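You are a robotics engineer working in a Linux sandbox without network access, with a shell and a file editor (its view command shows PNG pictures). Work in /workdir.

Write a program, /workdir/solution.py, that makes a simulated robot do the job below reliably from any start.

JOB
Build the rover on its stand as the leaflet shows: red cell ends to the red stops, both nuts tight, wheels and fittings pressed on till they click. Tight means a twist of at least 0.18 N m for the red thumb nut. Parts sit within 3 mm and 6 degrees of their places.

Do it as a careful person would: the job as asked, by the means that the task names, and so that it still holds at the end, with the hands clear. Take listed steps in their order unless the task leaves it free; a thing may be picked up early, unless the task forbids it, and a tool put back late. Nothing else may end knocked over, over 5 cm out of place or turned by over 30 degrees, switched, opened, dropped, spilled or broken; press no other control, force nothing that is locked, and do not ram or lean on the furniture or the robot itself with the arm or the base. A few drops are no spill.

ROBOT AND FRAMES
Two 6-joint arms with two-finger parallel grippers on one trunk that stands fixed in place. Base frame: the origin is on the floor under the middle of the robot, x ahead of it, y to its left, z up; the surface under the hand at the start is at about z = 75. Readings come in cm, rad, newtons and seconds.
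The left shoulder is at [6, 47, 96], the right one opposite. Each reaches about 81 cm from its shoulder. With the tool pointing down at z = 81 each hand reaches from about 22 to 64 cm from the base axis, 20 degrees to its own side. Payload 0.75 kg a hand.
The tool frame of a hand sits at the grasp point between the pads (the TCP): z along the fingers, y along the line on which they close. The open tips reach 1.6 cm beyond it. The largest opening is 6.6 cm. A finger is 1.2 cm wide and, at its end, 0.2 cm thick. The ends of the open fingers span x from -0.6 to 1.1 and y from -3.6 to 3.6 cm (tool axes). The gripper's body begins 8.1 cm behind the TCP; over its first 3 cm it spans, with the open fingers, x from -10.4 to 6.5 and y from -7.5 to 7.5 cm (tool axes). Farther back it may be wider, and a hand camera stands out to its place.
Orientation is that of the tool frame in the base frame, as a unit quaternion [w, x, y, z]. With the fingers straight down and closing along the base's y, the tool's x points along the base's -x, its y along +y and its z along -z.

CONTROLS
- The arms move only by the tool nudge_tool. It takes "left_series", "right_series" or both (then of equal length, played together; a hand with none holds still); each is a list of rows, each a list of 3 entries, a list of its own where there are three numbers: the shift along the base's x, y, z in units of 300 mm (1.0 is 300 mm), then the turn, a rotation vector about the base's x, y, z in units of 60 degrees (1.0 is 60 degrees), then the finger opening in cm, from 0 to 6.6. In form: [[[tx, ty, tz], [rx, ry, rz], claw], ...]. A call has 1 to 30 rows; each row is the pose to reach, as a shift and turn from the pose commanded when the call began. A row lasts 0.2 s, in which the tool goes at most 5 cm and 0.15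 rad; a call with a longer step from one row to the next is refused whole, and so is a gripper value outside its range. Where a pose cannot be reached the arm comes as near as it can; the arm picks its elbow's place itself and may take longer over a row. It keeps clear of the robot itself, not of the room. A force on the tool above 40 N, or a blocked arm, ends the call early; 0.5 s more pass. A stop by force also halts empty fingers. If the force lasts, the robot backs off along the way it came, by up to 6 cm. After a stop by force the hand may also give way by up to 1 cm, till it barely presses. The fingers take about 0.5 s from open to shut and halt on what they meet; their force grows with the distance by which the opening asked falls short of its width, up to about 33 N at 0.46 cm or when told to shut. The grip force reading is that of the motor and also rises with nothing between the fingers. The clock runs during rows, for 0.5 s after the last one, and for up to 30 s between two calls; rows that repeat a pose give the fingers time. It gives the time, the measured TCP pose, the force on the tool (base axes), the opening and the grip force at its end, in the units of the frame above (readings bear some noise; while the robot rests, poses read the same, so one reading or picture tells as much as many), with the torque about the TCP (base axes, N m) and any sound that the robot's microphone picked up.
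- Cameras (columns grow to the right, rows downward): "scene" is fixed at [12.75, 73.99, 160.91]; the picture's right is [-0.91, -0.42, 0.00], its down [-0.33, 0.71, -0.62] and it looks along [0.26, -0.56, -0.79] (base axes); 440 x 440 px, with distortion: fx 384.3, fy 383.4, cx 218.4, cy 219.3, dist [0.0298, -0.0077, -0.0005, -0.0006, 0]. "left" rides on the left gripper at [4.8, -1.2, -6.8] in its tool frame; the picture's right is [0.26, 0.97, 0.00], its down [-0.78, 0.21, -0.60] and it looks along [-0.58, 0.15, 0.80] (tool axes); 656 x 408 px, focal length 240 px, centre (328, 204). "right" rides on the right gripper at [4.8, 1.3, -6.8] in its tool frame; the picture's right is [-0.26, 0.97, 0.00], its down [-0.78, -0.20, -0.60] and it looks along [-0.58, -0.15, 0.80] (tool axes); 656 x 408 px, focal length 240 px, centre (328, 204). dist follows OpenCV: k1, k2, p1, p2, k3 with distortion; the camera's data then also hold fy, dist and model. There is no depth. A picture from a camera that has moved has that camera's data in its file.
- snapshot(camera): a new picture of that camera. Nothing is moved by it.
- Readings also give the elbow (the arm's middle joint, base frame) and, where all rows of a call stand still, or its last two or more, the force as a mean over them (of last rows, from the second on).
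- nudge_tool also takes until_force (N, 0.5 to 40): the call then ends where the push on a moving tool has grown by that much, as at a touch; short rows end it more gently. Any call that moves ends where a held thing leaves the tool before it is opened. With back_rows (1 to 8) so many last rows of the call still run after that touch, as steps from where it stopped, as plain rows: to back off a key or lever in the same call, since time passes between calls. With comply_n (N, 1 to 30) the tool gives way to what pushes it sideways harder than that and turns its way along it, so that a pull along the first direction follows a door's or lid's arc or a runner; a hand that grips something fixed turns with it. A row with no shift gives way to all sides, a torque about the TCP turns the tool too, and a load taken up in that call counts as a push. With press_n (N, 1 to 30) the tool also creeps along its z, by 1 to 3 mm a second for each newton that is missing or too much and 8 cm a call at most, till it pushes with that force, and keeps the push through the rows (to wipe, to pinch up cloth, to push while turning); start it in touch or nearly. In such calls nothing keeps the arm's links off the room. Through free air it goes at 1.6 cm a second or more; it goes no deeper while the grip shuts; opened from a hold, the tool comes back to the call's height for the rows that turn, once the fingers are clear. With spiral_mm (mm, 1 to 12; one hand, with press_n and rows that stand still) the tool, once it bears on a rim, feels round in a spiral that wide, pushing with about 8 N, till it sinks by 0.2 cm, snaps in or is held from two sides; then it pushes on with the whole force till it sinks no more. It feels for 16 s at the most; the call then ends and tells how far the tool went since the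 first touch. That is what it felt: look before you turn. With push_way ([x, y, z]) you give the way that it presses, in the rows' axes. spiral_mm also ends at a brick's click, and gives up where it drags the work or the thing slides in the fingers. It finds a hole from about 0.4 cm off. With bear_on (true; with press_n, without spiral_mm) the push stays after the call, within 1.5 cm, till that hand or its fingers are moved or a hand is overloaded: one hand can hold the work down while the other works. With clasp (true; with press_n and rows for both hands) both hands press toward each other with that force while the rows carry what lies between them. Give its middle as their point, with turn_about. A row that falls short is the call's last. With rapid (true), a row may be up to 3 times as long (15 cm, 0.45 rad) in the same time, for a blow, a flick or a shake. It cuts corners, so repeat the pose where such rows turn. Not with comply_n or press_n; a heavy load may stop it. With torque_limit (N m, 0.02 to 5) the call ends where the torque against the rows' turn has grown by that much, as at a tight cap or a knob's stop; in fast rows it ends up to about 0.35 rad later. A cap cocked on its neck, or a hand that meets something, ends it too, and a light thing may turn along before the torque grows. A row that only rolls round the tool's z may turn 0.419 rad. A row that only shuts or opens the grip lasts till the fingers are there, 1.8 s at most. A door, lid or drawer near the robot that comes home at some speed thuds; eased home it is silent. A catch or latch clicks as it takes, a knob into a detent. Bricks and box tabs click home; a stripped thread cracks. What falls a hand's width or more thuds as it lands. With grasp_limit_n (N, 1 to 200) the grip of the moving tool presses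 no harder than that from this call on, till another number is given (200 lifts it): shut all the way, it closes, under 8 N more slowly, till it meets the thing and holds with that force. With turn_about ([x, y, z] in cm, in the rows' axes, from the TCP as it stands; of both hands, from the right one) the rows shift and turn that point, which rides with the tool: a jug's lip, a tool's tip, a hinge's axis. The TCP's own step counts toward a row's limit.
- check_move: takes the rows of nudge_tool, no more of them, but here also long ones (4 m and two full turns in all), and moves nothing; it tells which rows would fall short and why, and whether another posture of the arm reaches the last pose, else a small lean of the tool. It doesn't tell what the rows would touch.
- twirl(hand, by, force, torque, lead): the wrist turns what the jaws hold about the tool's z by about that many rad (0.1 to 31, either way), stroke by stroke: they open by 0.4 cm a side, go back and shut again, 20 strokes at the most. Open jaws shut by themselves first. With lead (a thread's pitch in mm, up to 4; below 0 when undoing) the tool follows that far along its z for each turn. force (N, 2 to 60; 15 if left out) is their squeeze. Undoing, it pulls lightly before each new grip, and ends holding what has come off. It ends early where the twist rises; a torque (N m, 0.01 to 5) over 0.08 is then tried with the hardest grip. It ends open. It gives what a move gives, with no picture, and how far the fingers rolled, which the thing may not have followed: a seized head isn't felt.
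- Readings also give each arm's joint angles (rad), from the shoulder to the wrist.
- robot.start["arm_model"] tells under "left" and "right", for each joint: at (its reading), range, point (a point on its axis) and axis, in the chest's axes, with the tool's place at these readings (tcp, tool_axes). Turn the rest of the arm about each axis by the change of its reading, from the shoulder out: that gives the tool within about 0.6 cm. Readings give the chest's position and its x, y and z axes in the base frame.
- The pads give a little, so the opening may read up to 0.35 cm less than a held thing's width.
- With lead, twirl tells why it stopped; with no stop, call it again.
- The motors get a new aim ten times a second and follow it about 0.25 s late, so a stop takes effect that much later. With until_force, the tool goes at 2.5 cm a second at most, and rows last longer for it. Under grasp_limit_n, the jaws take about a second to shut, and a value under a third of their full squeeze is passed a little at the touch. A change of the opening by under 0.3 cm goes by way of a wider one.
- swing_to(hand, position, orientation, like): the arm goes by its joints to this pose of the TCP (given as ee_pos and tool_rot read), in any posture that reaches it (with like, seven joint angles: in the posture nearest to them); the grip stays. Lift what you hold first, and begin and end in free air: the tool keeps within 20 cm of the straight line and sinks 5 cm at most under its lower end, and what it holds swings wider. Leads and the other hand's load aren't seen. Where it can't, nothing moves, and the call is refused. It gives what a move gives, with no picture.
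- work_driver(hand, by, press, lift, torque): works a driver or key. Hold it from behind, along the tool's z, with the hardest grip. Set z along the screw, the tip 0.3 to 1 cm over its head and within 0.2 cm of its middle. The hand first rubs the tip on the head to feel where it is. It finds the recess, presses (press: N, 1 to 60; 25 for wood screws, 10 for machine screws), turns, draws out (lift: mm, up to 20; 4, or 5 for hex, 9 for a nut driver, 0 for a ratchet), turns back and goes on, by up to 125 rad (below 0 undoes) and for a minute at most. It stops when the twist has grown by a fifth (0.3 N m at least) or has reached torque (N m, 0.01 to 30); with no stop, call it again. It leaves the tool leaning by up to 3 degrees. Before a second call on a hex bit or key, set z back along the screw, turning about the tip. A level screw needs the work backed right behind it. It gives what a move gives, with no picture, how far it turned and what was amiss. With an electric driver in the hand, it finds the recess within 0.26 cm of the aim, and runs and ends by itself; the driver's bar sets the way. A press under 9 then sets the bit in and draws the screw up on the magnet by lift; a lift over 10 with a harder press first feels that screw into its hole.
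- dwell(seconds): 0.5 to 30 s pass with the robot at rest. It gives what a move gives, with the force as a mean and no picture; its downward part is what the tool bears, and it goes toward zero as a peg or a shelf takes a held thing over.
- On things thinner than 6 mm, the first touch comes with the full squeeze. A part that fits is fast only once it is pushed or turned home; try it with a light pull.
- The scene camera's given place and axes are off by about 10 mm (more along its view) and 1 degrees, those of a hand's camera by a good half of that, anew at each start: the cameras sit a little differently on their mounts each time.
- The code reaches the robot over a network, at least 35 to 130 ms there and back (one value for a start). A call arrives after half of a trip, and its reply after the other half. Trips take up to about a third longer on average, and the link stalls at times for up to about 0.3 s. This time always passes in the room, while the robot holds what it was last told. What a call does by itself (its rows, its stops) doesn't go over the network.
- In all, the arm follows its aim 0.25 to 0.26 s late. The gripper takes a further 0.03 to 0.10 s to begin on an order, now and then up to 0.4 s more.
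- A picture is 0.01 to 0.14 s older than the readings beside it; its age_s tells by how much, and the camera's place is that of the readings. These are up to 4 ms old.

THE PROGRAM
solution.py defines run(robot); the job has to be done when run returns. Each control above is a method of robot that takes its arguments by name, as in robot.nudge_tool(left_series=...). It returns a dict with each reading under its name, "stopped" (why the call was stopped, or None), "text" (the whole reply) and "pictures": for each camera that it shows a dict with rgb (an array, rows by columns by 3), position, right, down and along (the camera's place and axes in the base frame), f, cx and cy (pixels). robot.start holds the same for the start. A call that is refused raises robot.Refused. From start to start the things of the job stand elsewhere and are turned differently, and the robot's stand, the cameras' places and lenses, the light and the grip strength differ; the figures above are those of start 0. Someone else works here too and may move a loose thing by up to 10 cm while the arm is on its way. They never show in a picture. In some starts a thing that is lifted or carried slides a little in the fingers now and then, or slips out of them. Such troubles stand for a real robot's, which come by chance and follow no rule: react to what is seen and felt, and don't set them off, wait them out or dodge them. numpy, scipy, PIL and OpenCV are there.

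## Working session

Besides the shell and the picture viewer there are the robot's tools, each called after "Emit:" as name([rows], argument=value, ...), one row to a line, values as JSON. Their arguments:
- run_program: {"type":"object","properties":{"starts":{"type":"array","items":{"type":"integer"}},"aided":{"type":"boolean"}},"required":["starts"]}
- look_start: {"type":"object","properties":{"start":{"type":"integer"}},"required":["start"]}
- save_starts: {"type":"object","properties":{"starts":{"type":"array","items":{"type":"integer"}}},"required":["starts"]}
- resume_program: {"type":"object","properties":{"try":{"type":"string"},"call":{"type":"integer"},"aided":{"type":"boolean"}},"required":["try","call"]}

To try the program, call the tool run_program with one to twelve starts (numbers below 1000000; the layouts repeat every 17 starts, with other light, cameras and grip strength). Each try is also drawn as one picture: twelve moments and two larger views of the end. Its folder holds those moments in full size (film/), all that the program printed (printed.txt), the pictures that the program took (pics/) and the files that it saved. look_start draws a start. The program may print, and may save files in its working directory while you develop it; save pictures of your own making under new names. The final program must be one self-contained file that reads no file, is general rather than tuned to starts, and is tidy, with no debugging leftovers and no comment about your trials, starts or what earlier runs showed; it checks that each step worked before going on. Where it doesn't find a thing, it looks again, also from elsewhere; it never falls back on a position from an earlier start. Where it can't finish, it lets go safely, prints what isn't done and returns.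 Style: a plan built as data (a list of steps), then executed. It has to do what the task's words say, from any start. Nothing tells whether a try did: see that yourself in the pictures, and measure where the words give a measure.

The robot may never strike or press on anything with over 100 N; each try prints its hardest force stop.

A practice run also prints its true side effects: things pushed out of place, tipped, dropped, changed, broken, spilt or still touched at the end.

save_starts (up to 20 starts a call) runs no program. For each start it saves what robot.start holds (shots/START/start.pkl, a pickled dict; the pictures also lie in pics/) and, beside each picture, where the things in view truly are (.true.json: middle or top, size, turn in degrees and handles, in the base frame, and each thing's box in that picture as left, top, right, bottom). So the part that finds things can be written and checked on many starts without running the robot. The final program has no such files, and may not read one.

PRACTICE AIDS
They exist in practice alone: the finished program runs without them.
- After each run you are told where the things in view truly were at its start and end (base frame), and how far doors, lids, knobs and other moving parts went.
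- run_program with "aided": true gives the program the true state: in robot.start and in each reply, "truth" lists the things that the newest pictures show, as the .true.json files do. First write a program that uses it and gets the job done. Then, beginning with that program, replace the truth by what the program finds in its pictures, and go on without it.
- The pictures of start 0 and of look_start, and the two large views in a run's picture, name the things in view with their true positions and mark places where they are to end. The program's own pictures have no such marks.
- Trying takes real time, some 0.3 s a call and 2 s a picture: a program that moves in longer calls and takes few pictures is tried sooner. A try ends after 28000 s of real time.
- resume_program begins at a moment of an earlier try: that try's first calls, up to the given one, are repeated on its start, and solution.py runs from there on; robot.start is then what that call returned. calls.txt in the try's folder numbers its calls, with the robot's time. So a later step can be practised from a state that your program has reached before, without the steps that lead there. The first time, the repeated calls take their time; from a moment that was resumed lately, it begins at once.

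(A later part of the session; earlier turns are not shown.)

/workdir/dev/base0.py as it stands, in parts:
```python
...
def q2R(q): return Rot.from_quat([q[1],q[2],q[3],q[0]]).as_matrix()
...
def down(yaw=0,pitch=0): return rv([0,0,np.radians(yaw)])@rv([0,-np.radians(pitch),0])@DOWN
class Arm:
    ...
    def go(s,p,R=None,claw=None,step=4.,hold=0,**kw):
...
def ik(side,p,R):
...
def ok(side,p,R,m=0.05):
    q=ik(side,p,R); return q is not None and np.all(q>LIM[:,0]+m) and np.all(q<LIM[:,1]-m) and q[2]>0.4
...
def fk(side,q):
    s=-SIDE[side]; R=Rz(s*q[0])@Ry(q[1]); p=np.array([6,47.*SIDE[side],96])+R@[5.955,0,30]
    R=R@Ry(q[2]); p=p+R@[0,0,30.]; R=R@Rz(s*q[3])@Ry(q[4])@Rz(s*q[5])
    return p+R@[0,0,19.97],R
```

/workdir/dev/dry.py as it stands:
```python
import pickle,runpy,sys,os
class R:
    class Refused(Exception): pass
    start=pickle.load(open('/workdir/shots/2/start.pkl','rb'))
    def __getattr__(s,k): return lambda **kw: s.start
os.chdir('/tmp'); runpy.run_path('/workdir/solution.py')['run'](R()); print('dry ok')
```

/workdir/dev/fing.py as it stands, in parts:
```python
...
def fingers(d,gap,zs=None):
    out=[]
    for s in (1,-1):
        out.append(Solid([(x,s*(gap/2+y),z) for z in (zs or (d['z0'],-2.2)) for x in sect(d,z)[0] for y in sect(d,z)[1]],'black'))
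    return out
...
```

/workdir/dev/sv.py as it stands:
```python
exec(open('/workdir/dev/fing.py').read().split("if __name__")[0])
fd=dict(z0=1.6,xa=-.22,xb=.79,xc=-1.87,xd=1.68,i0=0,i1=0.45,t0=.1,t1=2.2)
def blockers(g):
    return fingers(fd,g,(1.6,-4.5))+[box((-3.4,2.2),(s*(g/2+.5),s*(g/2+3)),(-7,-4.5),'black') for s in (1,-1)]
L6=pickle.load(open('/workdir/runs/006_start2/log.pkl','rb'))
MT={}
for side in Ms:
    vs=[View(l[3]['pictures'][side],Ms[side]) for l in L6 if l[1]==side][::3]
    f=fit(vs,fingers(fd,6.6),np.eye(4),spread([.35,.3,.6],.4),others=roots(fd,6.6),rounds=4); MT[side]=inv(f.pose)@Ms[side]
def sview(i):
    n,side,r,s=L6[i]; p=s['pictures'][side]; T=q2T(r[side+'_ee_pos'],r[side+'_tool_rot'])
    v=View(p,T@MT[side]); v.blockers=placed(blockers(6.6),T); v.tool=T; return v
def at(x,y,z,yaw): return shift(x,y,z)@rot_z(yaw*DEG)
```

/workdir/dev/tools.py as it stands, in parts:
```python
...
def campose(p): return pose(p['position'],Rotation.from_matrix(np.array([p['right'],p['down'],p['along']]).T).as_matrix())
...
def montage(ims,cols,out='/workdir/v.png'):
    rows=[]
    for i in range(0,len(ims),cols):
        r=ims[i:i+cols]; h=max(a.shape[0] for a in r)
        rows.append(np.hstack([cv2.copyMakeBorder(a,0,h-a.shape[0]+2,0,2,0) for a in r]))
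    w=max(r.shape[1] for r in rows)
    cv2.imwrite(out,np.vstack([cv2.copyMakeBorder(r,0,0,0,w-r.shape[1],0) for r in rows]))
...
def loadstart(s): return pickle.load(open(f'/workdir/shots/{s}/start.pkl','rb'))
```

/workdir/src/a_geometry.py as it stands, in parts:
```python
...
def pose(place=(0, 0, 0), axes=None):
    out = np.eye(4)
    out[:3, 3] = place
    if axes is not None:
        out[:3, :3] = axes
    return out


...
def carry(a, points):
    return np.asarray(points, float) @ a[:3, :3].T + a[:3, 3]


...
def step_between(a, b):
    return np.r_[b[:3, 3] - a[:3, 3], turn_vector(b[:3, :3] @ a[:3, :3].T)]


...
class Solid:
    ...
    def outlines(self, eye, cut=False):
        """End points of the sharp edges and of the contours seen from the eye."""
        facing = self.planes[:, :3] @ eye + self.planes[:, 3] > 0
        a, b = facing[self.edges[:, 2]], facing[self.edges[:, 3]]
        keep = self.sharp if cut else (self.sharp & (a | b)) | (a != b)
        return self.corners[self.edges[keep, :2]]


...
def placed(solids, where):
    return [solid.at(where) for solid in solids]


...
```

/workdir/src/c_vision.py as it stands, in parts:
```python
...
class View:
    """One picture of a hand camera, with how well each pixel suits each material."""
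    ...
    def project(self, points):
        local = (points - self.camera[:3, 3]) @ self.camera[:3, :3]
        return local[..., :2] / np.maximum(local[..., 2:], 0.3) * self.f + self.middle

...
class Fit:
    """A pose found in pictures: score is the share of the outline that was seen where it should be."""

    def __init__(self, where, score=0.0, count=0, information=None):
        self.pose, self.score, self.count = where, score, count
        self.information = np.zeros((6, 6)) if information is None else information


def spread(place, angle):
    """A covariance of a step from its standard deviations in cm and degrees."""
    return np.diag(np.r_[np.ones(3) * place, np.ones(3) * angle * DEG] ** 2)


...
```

```bash
cd /workdir && cat > /tmp/a.py <<'E'
exec(open('/workdir/dev/tools.py').read())
import importlib.util as u; sp=u.spec_from_file_location('b0','/workdir/dev/base0.py'); b0=u.module_from_spec(sp); sp.loader.exec_module(b0)
def FK(side,q): p,R=b0.fk(side,q); return pose(p,R)
def J(side,q): return np.array([step_between(FK(side,q),FK(side,q+1e-6*e))/1e-6 for e in np.eye(6)]).T
for s in (2,3,4):
    L=pickle.load(open(f'runs/007_start{s}/log.pkl','rb')); A=[];B=[];N=[];Q=[];C=[]
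    for n,p,R,r in L:
        qc=b0.ik('left',p,R); q=np.delete(r['left_joint angles'],2); q2=b0.ik('left',r['left_ee_pos'],b0.q2R(r['left_tool_rot']))
        if qc is None or np.abs(qc-q).max()>.06: continue
        tau=J('left',q).T@np.r_[np.array(r['left_contact_force'])/100,r['left_torque']]
        A.append(qc-q); B.append(tau); N.append(n); Q.append(q2-q); C.append(qc)
    A=np.array(A)*1e3;B=np.array(B)
    print(s,len(A),'ik-q',np.mean(Q,0)*1e3,np.std(Q,0)*1e3)
    for j in range(6):
        k=np.polyfit(B[:,j],A[:,j],1); print('  j',j,'lag sd %.1f tau sd %.2f  slope %.1f mrad/Nm off %.1f resid %.1f'%(A[:,j].std(),B[:,j].std(),k[0],k[1],(A[:,j]-np.polyval(k,B[:,j])).std()))
    if s==2:
        for i in range(0,34): print(N[i],((np.array(C[i])-C[0])*1e3)[:3].round(0),(((np.array(C[i])-C[0])*1e3)-A[i])[:3].round(0),B[i][:3])
E
python /tmp/a.py
```

```text
2 107 ik-q [ 0.11 -0.15  0.42 -0.41 -0.86  1.12] [0.74 0.92 1.16 1.08 1.26 1.18]
  j 0 lag sd 5.1 tau sd 0.28  slope -8.3 mrad/Nm off 0.2 resid 4.5
  j 1 lag sd 11.5 tau sd 0.45  slope -7.1 mrad/Nm off -17.5 resid 11.1
  j 2 lag sd 8.8 tau sd 0.98  slope -7.9 mrad/Nm off -8.0 resid 4.2
  j 3 lag sd 3.8 tau sd 0.12  slope -11.1 mrad/Nm off -0.6 resid 3.5
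  j 4 lag sd 4.4 tau sd 0.61  slope 1.3 mrad/Nm off -1.6 resid 4.3
  j 5 lag sd 5.0 tau sd 0.04  slope -65.5 mrad/Nm off 1.6 resid 4.1
swing [0. 0. 0.] [-1.  6.  0.] [ 0.03 -0.71 -0.62]
stair [ 0. -0.  0.] [-1.  8.  0.] [-0.14 -0.64 -0.67]
stair [ 4.  4. -4.] [ 1. 12.  0.] [-0.17 -0.51  0.03]
stair [ 8.  8. -8.] [ 1. 13.  0.] [-0.2  -0.49 -0.16]
stair [ 12.  12. -12.] [ 6. 15.  0.] [ 0.28 -0.38 -0.  ]
stair [ 16.  16. -16.] [ 8. 20.  0.] [-0.18  0.07  0.78]
stair [ 20.  20. -20.] [15. 26.  0.] [ 0.08 -0.07  0.98]
stair [ 24.  24. -24.] [ 16.  33. -10.] [0.1  0.47 1.14]
stair [ 28.  28. -28.] [ 23.  34. -10.] [-0.08 -0.09  0.53]
stair [ 32.  32. -32.] [ 25.  40. -14.] [0.1  0.17 1.35]
stair [ 36.  36. -36.] [ 32.  41. -15.] [-0.36  0.29  1.31]
stair [ 40.  40. -40.] [ 34.  48. -24.] [ 0.21 -0.19  0.53]
stair [ 44.  44. -44.] [ 39.  55. -31.] [-0.05  0.55  1.41]
stair [ 48.  48. -48.] [ 42.  55. -33.] [-0.26 -0.04  0.62]
stair [ 50.  50. -50.] [ 42.  57. -33.] [-0.02 -0.21  0.83]
stair [ 46.  46. -46.] [ 42.  57. -33.] [0.09 0.36 1.03]
stair [ 42.  42. -42.] [ 42.  57. -33.] [-0.41  0.22  0.4 ]
stair [ 38.  38. -38.] [ 42.  57. -33.] [ 0.03 -0.12 -0.2 ]
stair [ 34.  34. -34.] [ 37.  57. -33.] [-0.2  -0.1  -0.15]
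stair [ 30.  30. -30.] [ 37.  57. -33.] [ 0.37 -0.23 -0.96]
stair [ 26.  26. -26.] [ 28.  57. -28.] [ 0.48 -0.34 -1.37]
stair [ 22.  22. -22.] [ 28.  55. -24.] [ 0.29 -0.27 -1.29]
stair [ 18.  18. -18.] [ 25.  54. -24.] [ 0.47  0.38 -0.61]
stair [ 14.  14. -14.] [ 20.  50. -22.] [ 0.06 -0.21 -1.52]
stair [ 10.  10. -10.] [ 16.  40. -10.] [ 0.    0.39 -0.83]
stair [ 6.  6. -6.] [11. 40. -8.] [-0.13  0.21 -1.08]
stair [ 2.  2. -2.] [ 6. 33. -3.] [-0.36  0.28 -1.1 ]
stair [-2. -2.  2.] [ 4. 33. -1.] [ 0.38  0.16 -1.06]
stair [-6. -6.  6.] [-1. 24.  7.] [-0.   -0.15 -1.21]
stair [-10. -10.  10.] [-5. 22.  7.] [ 0.43  0.21 -0.67]
stair [-14. -14.  14.] [-8. 19. 12.] [-0.28  0.13 -0.84]
stair [-18. -18.  18.] [-12.  13.  16.] [ 0.11 -0.5  -1.55]
stair [-22. -22.  22.] [-19.  13.  16.] [ 0.27  0.52 -0.77]
stair [-26. -26.  26.] [-24.   5.  25.] [ 0.51 -0.52 -1.65]
3 107 ik-q [ 0.21 -0.02  0.22 -0.56 -0.75  1.16] [0.65 0.83 1.19 0.92 1.25 1.25]
  j 0 lag sd 5.6 tau sd 0.26  slope -11.0 mrad/Nm off 0.6 resid 4.9
  j 1 lag sd 11.5 tau sd 0.39  slope -10.9 mrad/Nm off -17.6 resid 10.7
  j 2 lag sd 6.8 tau sd 0.91  slope -6.1 mrad/Nm off -7.5 resid 3.9
  j 3 lag sd 4.0 tau sd 0.11  slope -8.1 mrad/Nm off -0.4 resid 3.9
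  j 4 lag sd 3.9 tau sd 0.60  slope -0.1 mrad/Nm off -2.7 resid 3.9
  j 5 lag sd 5.5 tau sd 0.04  slope -96.4 mrad/Nm off 1.1 resid 4.0
4 107 ik-q [ 0.27 -0.13  0.37 -0.63 -0.95  1.01] [0.8  0.76 1.   1.04 1.25 1.15]
  j 0 lag sd 4.1 tau sd 0.23  slope -7.8 mrad/Nm off -0.3 resid 3.7
  j 1 lag sd 11.8 tau sd 0.43  slope -1.4 mrad/Nm off -17.8 resid 11.8
  j 2 lag sd 9.3 tau sd 1.04  slope -7.7 mrad/Nm off -7.9 resid 4.8
  j 3 lag sd 4.2 tau sd 0.11  slope -9.9 mrad/Nm off -0.6 resid 4.1
  j 4 lag sd 4.5 tau sd 0.65  slope 1.6 mrad/Nm off -2.4 resid 4.4
  j 5 lag sd 5.6 tau sd 0.05  slope -79.9 mrad/Nm off 1.2 resid 4.3
```

```bash
cd /workdir && python - <<'E'
import json,glob,numpy as np
for s in range(17):
    T={}
    for f in glob.glob(f'shots/{s}/pics/*.true.json')+glob.glob(f'shots/{s+17}/pics/*.true.json'):
        for t in json.load(open(f))['things']: T[(t['name'],tuple(np.round(np.array(t['centre'][:2])/1.5)))]=t
    o=[]
    for key in ('stand','chassis','deck','bumper','nut','board'):
        for (n,_),t in T.items():
            if key in n:
                c=t['centre']; o.append('%s %.0f,%.0f y%.0f r%.0f%s'%(key[:2],c[0],c[1],t['yaw'],np.hypot(c[0]-6,c[1]-47),(' t%d'%t['tilt'] if t['tilt'] else '')+(' z%.1f'%t['foot_top_z'][0] if round(t['foot_top_z'][0],1) not in(75,75.4,76.2) else '')))
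    m=[t['centre'] for (n,_),t in T.items() if 'cell' in n]
    print(s,' | '.join(o),'| cell',min(m)[:2])
print(set(n for n,_ in T))
E
```

```text
0 st 53,13 y-72 r58 | ch 47,56 y-87 r42 | de 50,40 y96 r44 | bu 33,55 y-87 r28 | nu 29,31 y156 r28 | nu 30,19 y34 r37 | cell [42.7, -18.9]
1 st 55,26 y94 r53 | ch 53,70 y-91 r52 | de 53,56 y-91 r48 | bu 48,80 y-18 r53 | nu 53,43 y157 r47 | nu 48,37 y66 r43 | cell [47.7, -8.9]
2 st 48,20 y-90 r50 | ch 47,56 y-90 r42 | de 51,38 y-158 r46 | bu 32,54 y-105 r27 | nu 28,31 y-119 r27 | nu 35,14 y72 r44 | cell [42.7, -18.9]
3 st 48,15 y-90 r52 | ch 47,51 y-90 r42 | de 51,31 y-113 r47 | bu 33,51 y-90 r27 | nu 29,27 y-142 r31 | nu 31,4 y70 r50 | cell [42.7, -23.9]
4 st 45,25 y-138 r45 | ch 52,56 y-90 r47 | de 53,42 y-90 r48 | bu 37,57 y-90 r32 | nu 31,54 y-34 r26 | nu 61,30 y-60 r58 | cell [47.7, -18.9]
5 st 52,15 y-77 r56 | ch 52,56 y-90 r47 | de 51,37 y9 r46 | bu 32,59 y98 r28 | nu 39,23 y-90 r40 | nu 39,9 y-174 r50 | nu 39,23 y-90 r40 | cell [48.8, -18.0]
6 st 55,16 y-10 r58 | ch 47,51 y-90 r42 | de 48,38 y-90 r43 | bu 45,62 y8 r42 | nu 28,45 y16 r22 | nu 32,16 y-160 r40 | cell [42.7, -23.9]
7 st 34,31 y178 r32 | ch 47,66 y-90 r46 | de 48,46 y97 r42 | bu 36,58 y-166 r32 | nu 28,76 y-164 r36 | nu 27,57 y170 r23 | cell [42.7, -8.9]
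8 st 34,31 y9 r32 | ch 46,67 y-78 r44 | de 54,43 y2 r48 t5 | bu 32,64 y-78 r31 | nu 30,74 y-87 r37 | nu 28,50 y39 r22 | cell [42.7, -8.9]
9 st 52,15 y-90 r56 | ch 52,51 y-90 r46 | de 55,34 y-122 r50 | bu 32,41 y76 r27 | nu 36,15 y73 r43 | nu 33,57 y-50 r29 | cell [47.7, -23.9]
10 st 40,33 y121 r37 | ch 47,67 y-90 r46 | de 47,52 y85 r42 | bu 26,63 y96 r26 | nu 28,37 y-160 r24 | nu 60,38 y-76 r55 | cell [43.1, -7.5]
11 st 46,39 y-177 r41 | ch 47,71 y-90 r48 | de 48,55 y-87 r42 | bu 26,63 y92 r26 | bu 26,63 y92 r26 | nu 38,42 y-81 r32 | nu 32,35 y170 r29 | cell [42.7, -3.9]
12 st 54,18 y70 r56 | ch 48,52 y-89 r42 | de 50,36 y-110 r45 | bu 33,52 y-89 r28 | nu 27,25 y-89 r30 | nu 37,24 y52 r39 | cell [42.7, -23.9]
13 st 48,30 y-90 r45 | ch 45,68 y-80 r44 | de 49,54 y-80 r43 | bu 31,65 y-80 r31 | nu 58,41 y77 r53 | nu 34,37 y-75 r29 | cell [43.6, -9.1]
14 st 53,28 y-22 r51 | ch 45,70 y-87 r46 | de 47,57 y-87 r42 | bu 31,70 y-87 r34 | nu 55,42 y-33 r50 | nu 34,40 y124 r29 | cell [42.7, -8.9]
15 st 47,31 y180 r44 | ch 52,66 y-90 r50 | de 53,52 y-90 r48 | bu 38,66 y-90 r37 | nu 37,42 y-60 r32 | nu 31,65 y-77 r31 | cell [47.7, -8.9]
16 st 48,25 y-90 r47 | ch 48,61 y-89 r44 | de 52,41 y-102 r47 | bu 33,61 y-89 r31 | nu 30,69 y-169 r33 t22 z74.7 | nu 34,22 y-130 r38 | cell [42.7, -13.9]
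{'teal cell', 'build stand', 'white bumper', 'blue deck', 'rover wheel', 'orange chassis', 'gear motor', 'red thumb nut'}
```

```bash
cd /workdir && cat > /tmp/a.py <<'E'
exec(open('/workdir/dev/sv.py').read())
log=pickle.load(open('runs/009_start2/log.pkl','rb')); ims=[]
BODY=[box((-2.6,2.4),(-7.5,7.5),(-12,-8.1),'open'),box((-10.4,-5),(-2.2,2.2),(-13,-8.1),'open'),box((3.7,6.5),(0,2.6),(-8.6,-5.6),'open'),rod((-20,-12),3.3,'open')]
for i in (20,22,24,25,21,26):
    n,sd,r,p=log[i]; v=View(p,q2T(r['left_ee_pos'],r['left_tool_rot'])@MT['left']); T=q2T(r['right_ee_pos'],r['right_tool_rot'])
    T=fit([v],fingers(fd,6.6,(1.6,-3.5)),T,spread(1.,2),rounds=5,tries=6000).pose
    im=(255*(np.clip(v.rgb,0,255)/255)**.5).astype(np.uint8)[:,:,::-1]; im=cv2.resize(im,None,fx=2,fy=2,interpolation=cv2.INTER_CUBIC)
    for s,c in zip(placed(BODY+blockers(6.6),T),[(0,255,0),(0,0,255),(255,255,0),(255,0,255)]+[(0,255,255)]*4):
        for a,b in v.project(s.outlines(v.camera[:3,3])): cv2.line(im,tuple(((a+.5)*2).astype(int)),tuple(((b+.5)*2).astype(int)),c,1)
    ims.append(im[::-1,::-1][160:700,480:1000].copy())
montage(ims,3)
E
python /tmp/a.py
```

```text
(no output)
```

View /workdir/v.png

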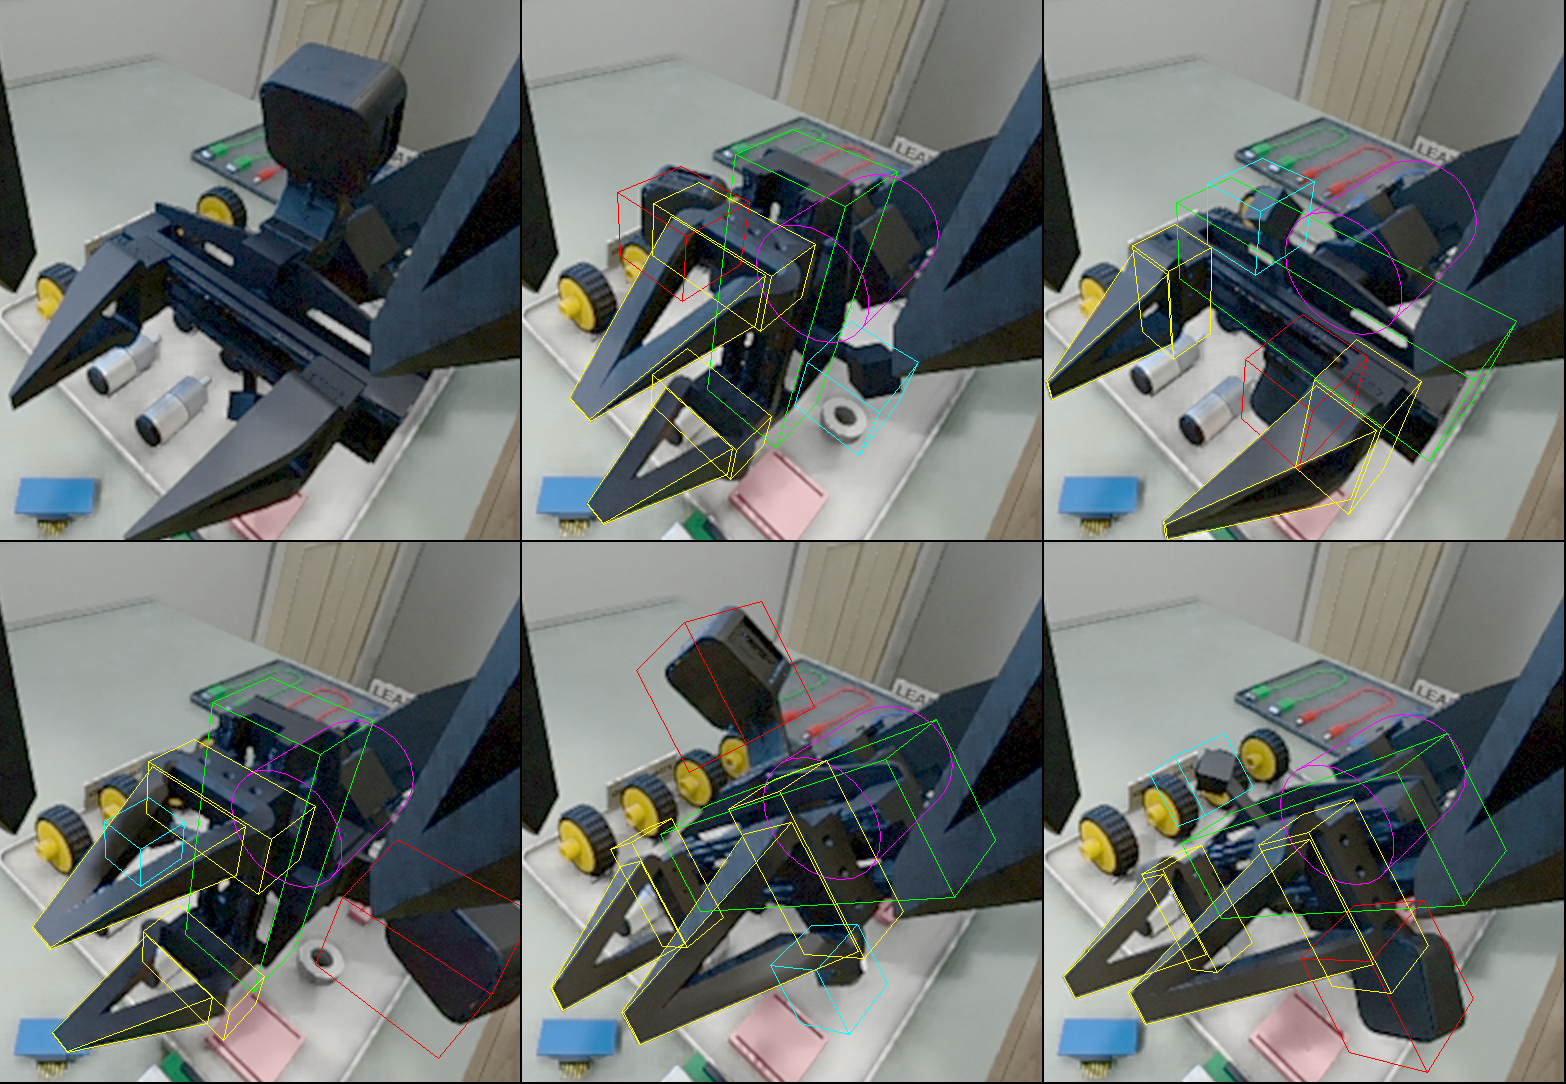

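```bash
cd /workdir
cat > /tmp/a.py <<'E'
exec(open('/workdir/dev/tools.py').read())
ims=[]
for s in range(17):
    st=loadstart(s); p=st['pictures']['scene']; C=campose(p); ppc=3.3
    Y,X=np.meshgrid(np.arange(90,-50,-1/ppc),np.arange(85,18,-1/ppc))
    L=carry(inv(C),np.stack([X,Y,np.full_like(X,75)],-1)); u=L[...,:2]/L[...,2:]; r2=(u**2).sum(-1,keepdims=True); d=p['dist']
    px=(u*(1+d[0]*r2+d[1]*r2*r2)*p['f']+[p['cx'],p['cy']]).astype(np.float32)
    im=cv2.remap(p['rgb'],px[...,0],px[...,1],cv2.INTER_CUBIC)[:,:,::-1].copy()
    for x in (60,70): cv2.line(im,(0,int((85-x)*ppc)),(1000,int((85-x)*ppc)),(0,255,0),1)
    for y in (0,40,80,-40): cv2.line(im,(int((90-y)*ppc),0),(int((90-y)*ppc),8),(0,0,255),2)
    cv2.putText(im,str(s),(3,14),0,0.5,(0,255,255),1); ims.append(im)
montage(ims,4)
E
python /tmp/a.py
```

```text
(no output)
```

View /workdir/v.png

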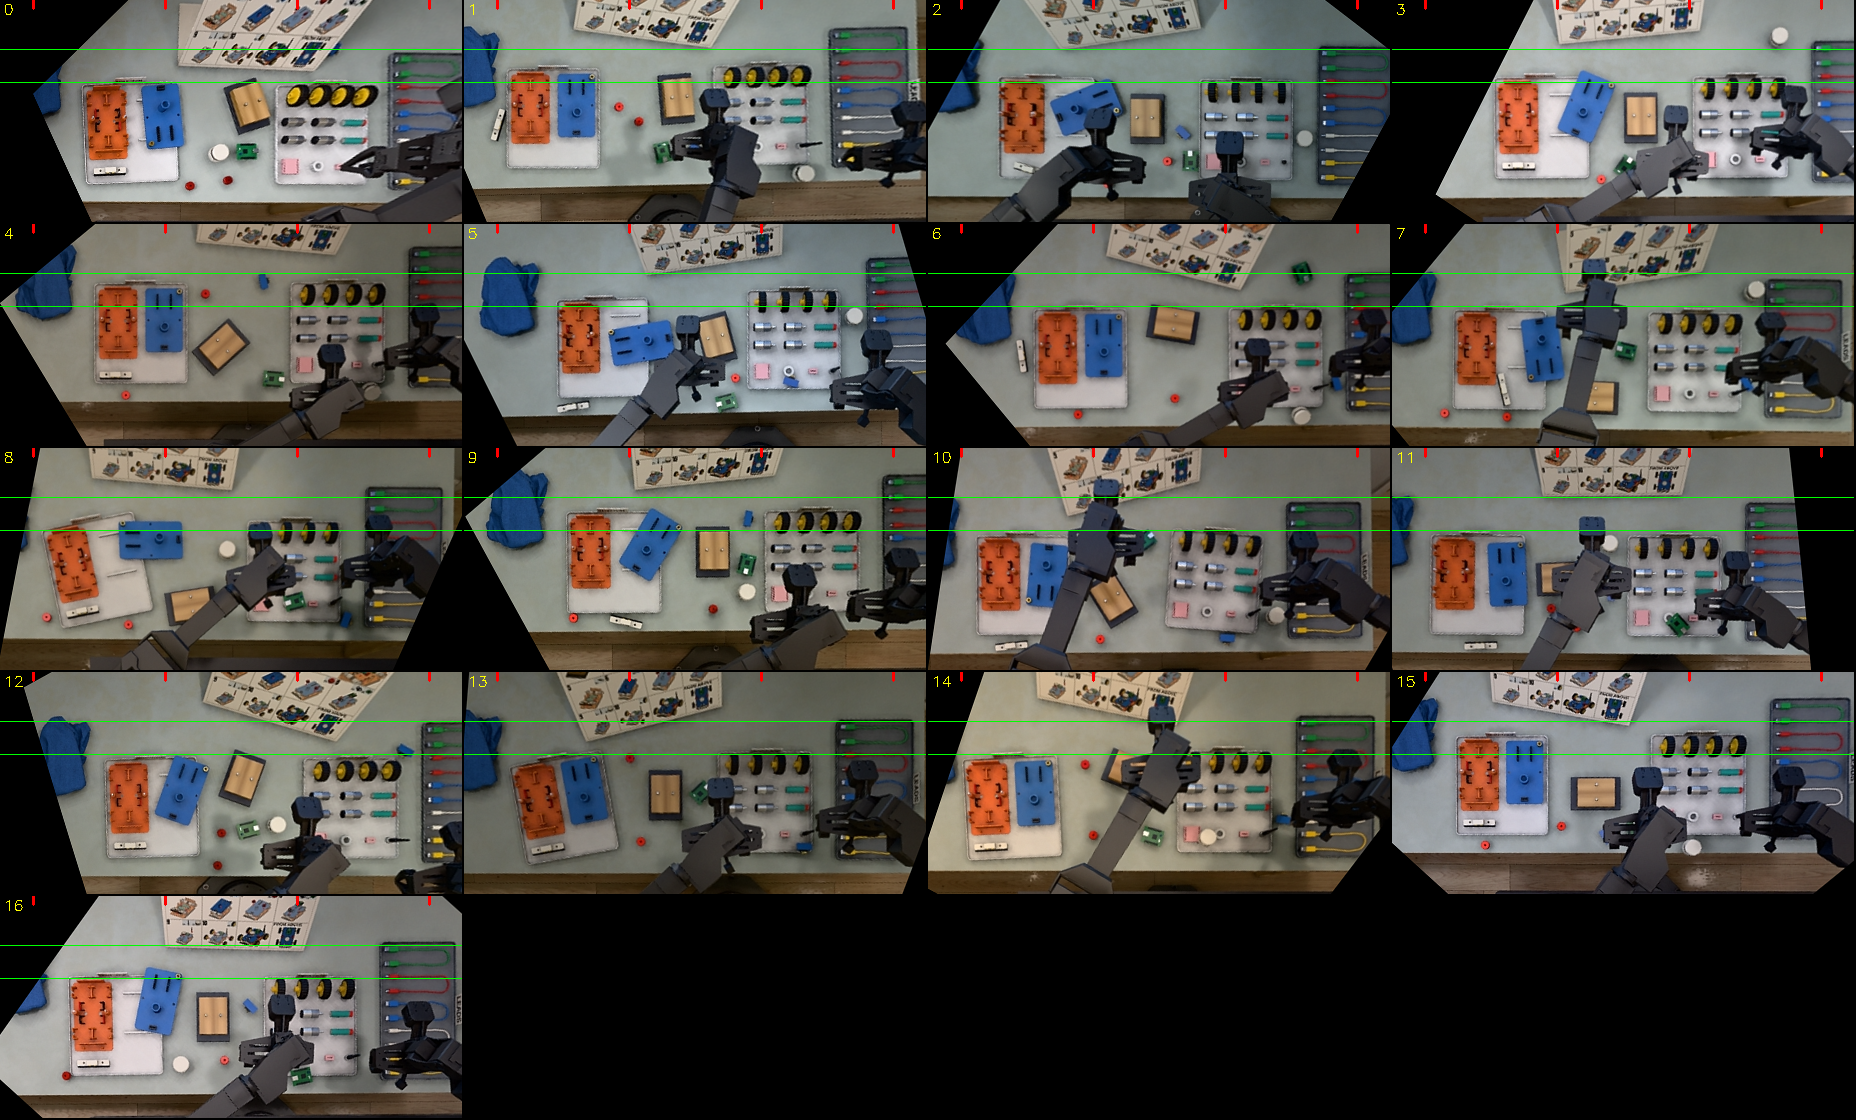

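```bash
cd /workdir && cat dev/base0.py > solution.py && cat >> solution.py <<'E'

def run(robot):
    L,R=Arm(robot,'left'),Arm(robot,'right'); log=[]
    def shot(a,x,y,yaw,t,z=100):
        r=a.go([x,y,z],down(yaw,t),step=4.9)
        log.append((a.side,{k:v for k,v in r.items() if k!='pictures'},robot.snapshot(camera=a.side)['pictures'][a.side]))
    shot(R,33,-18,10,-8); shot(R,53,-20,10,8); shot(R,42,-25,50,0); R.go([30,-45,104],down(15,0),step=4.9)
    for x,y,yaw,t in ((33,12,-15,-8),(33,40,0,-8),(33,68,0,-8),(49,66,0,3),(49,40,-10,3),(47,15,-20,6)): shot(L,x,y,yaw,t)
    pickle.dump(log,open('log.pkl','wb'))
E
python dev/dry.py; python - <<'E'
exec(open('/workdir/dev/base0.py').read())
for s,x,y,yaw,t in [('right',33,-18,10,-8),('right',53,-20,10,8),('right',42,-25,50,0)]+[('left',)+a for a in ((33,12,-15,-8),(33,40,0,-8),(33,68,0,-8),(49,66,0,3),(49,40,-10,3),(47,15,-20,6))]: print(ok(s,[x,y,100],down(yaw,t)),end=' ')
E
```

```text
dry ok
True True True True True True True True True 
```

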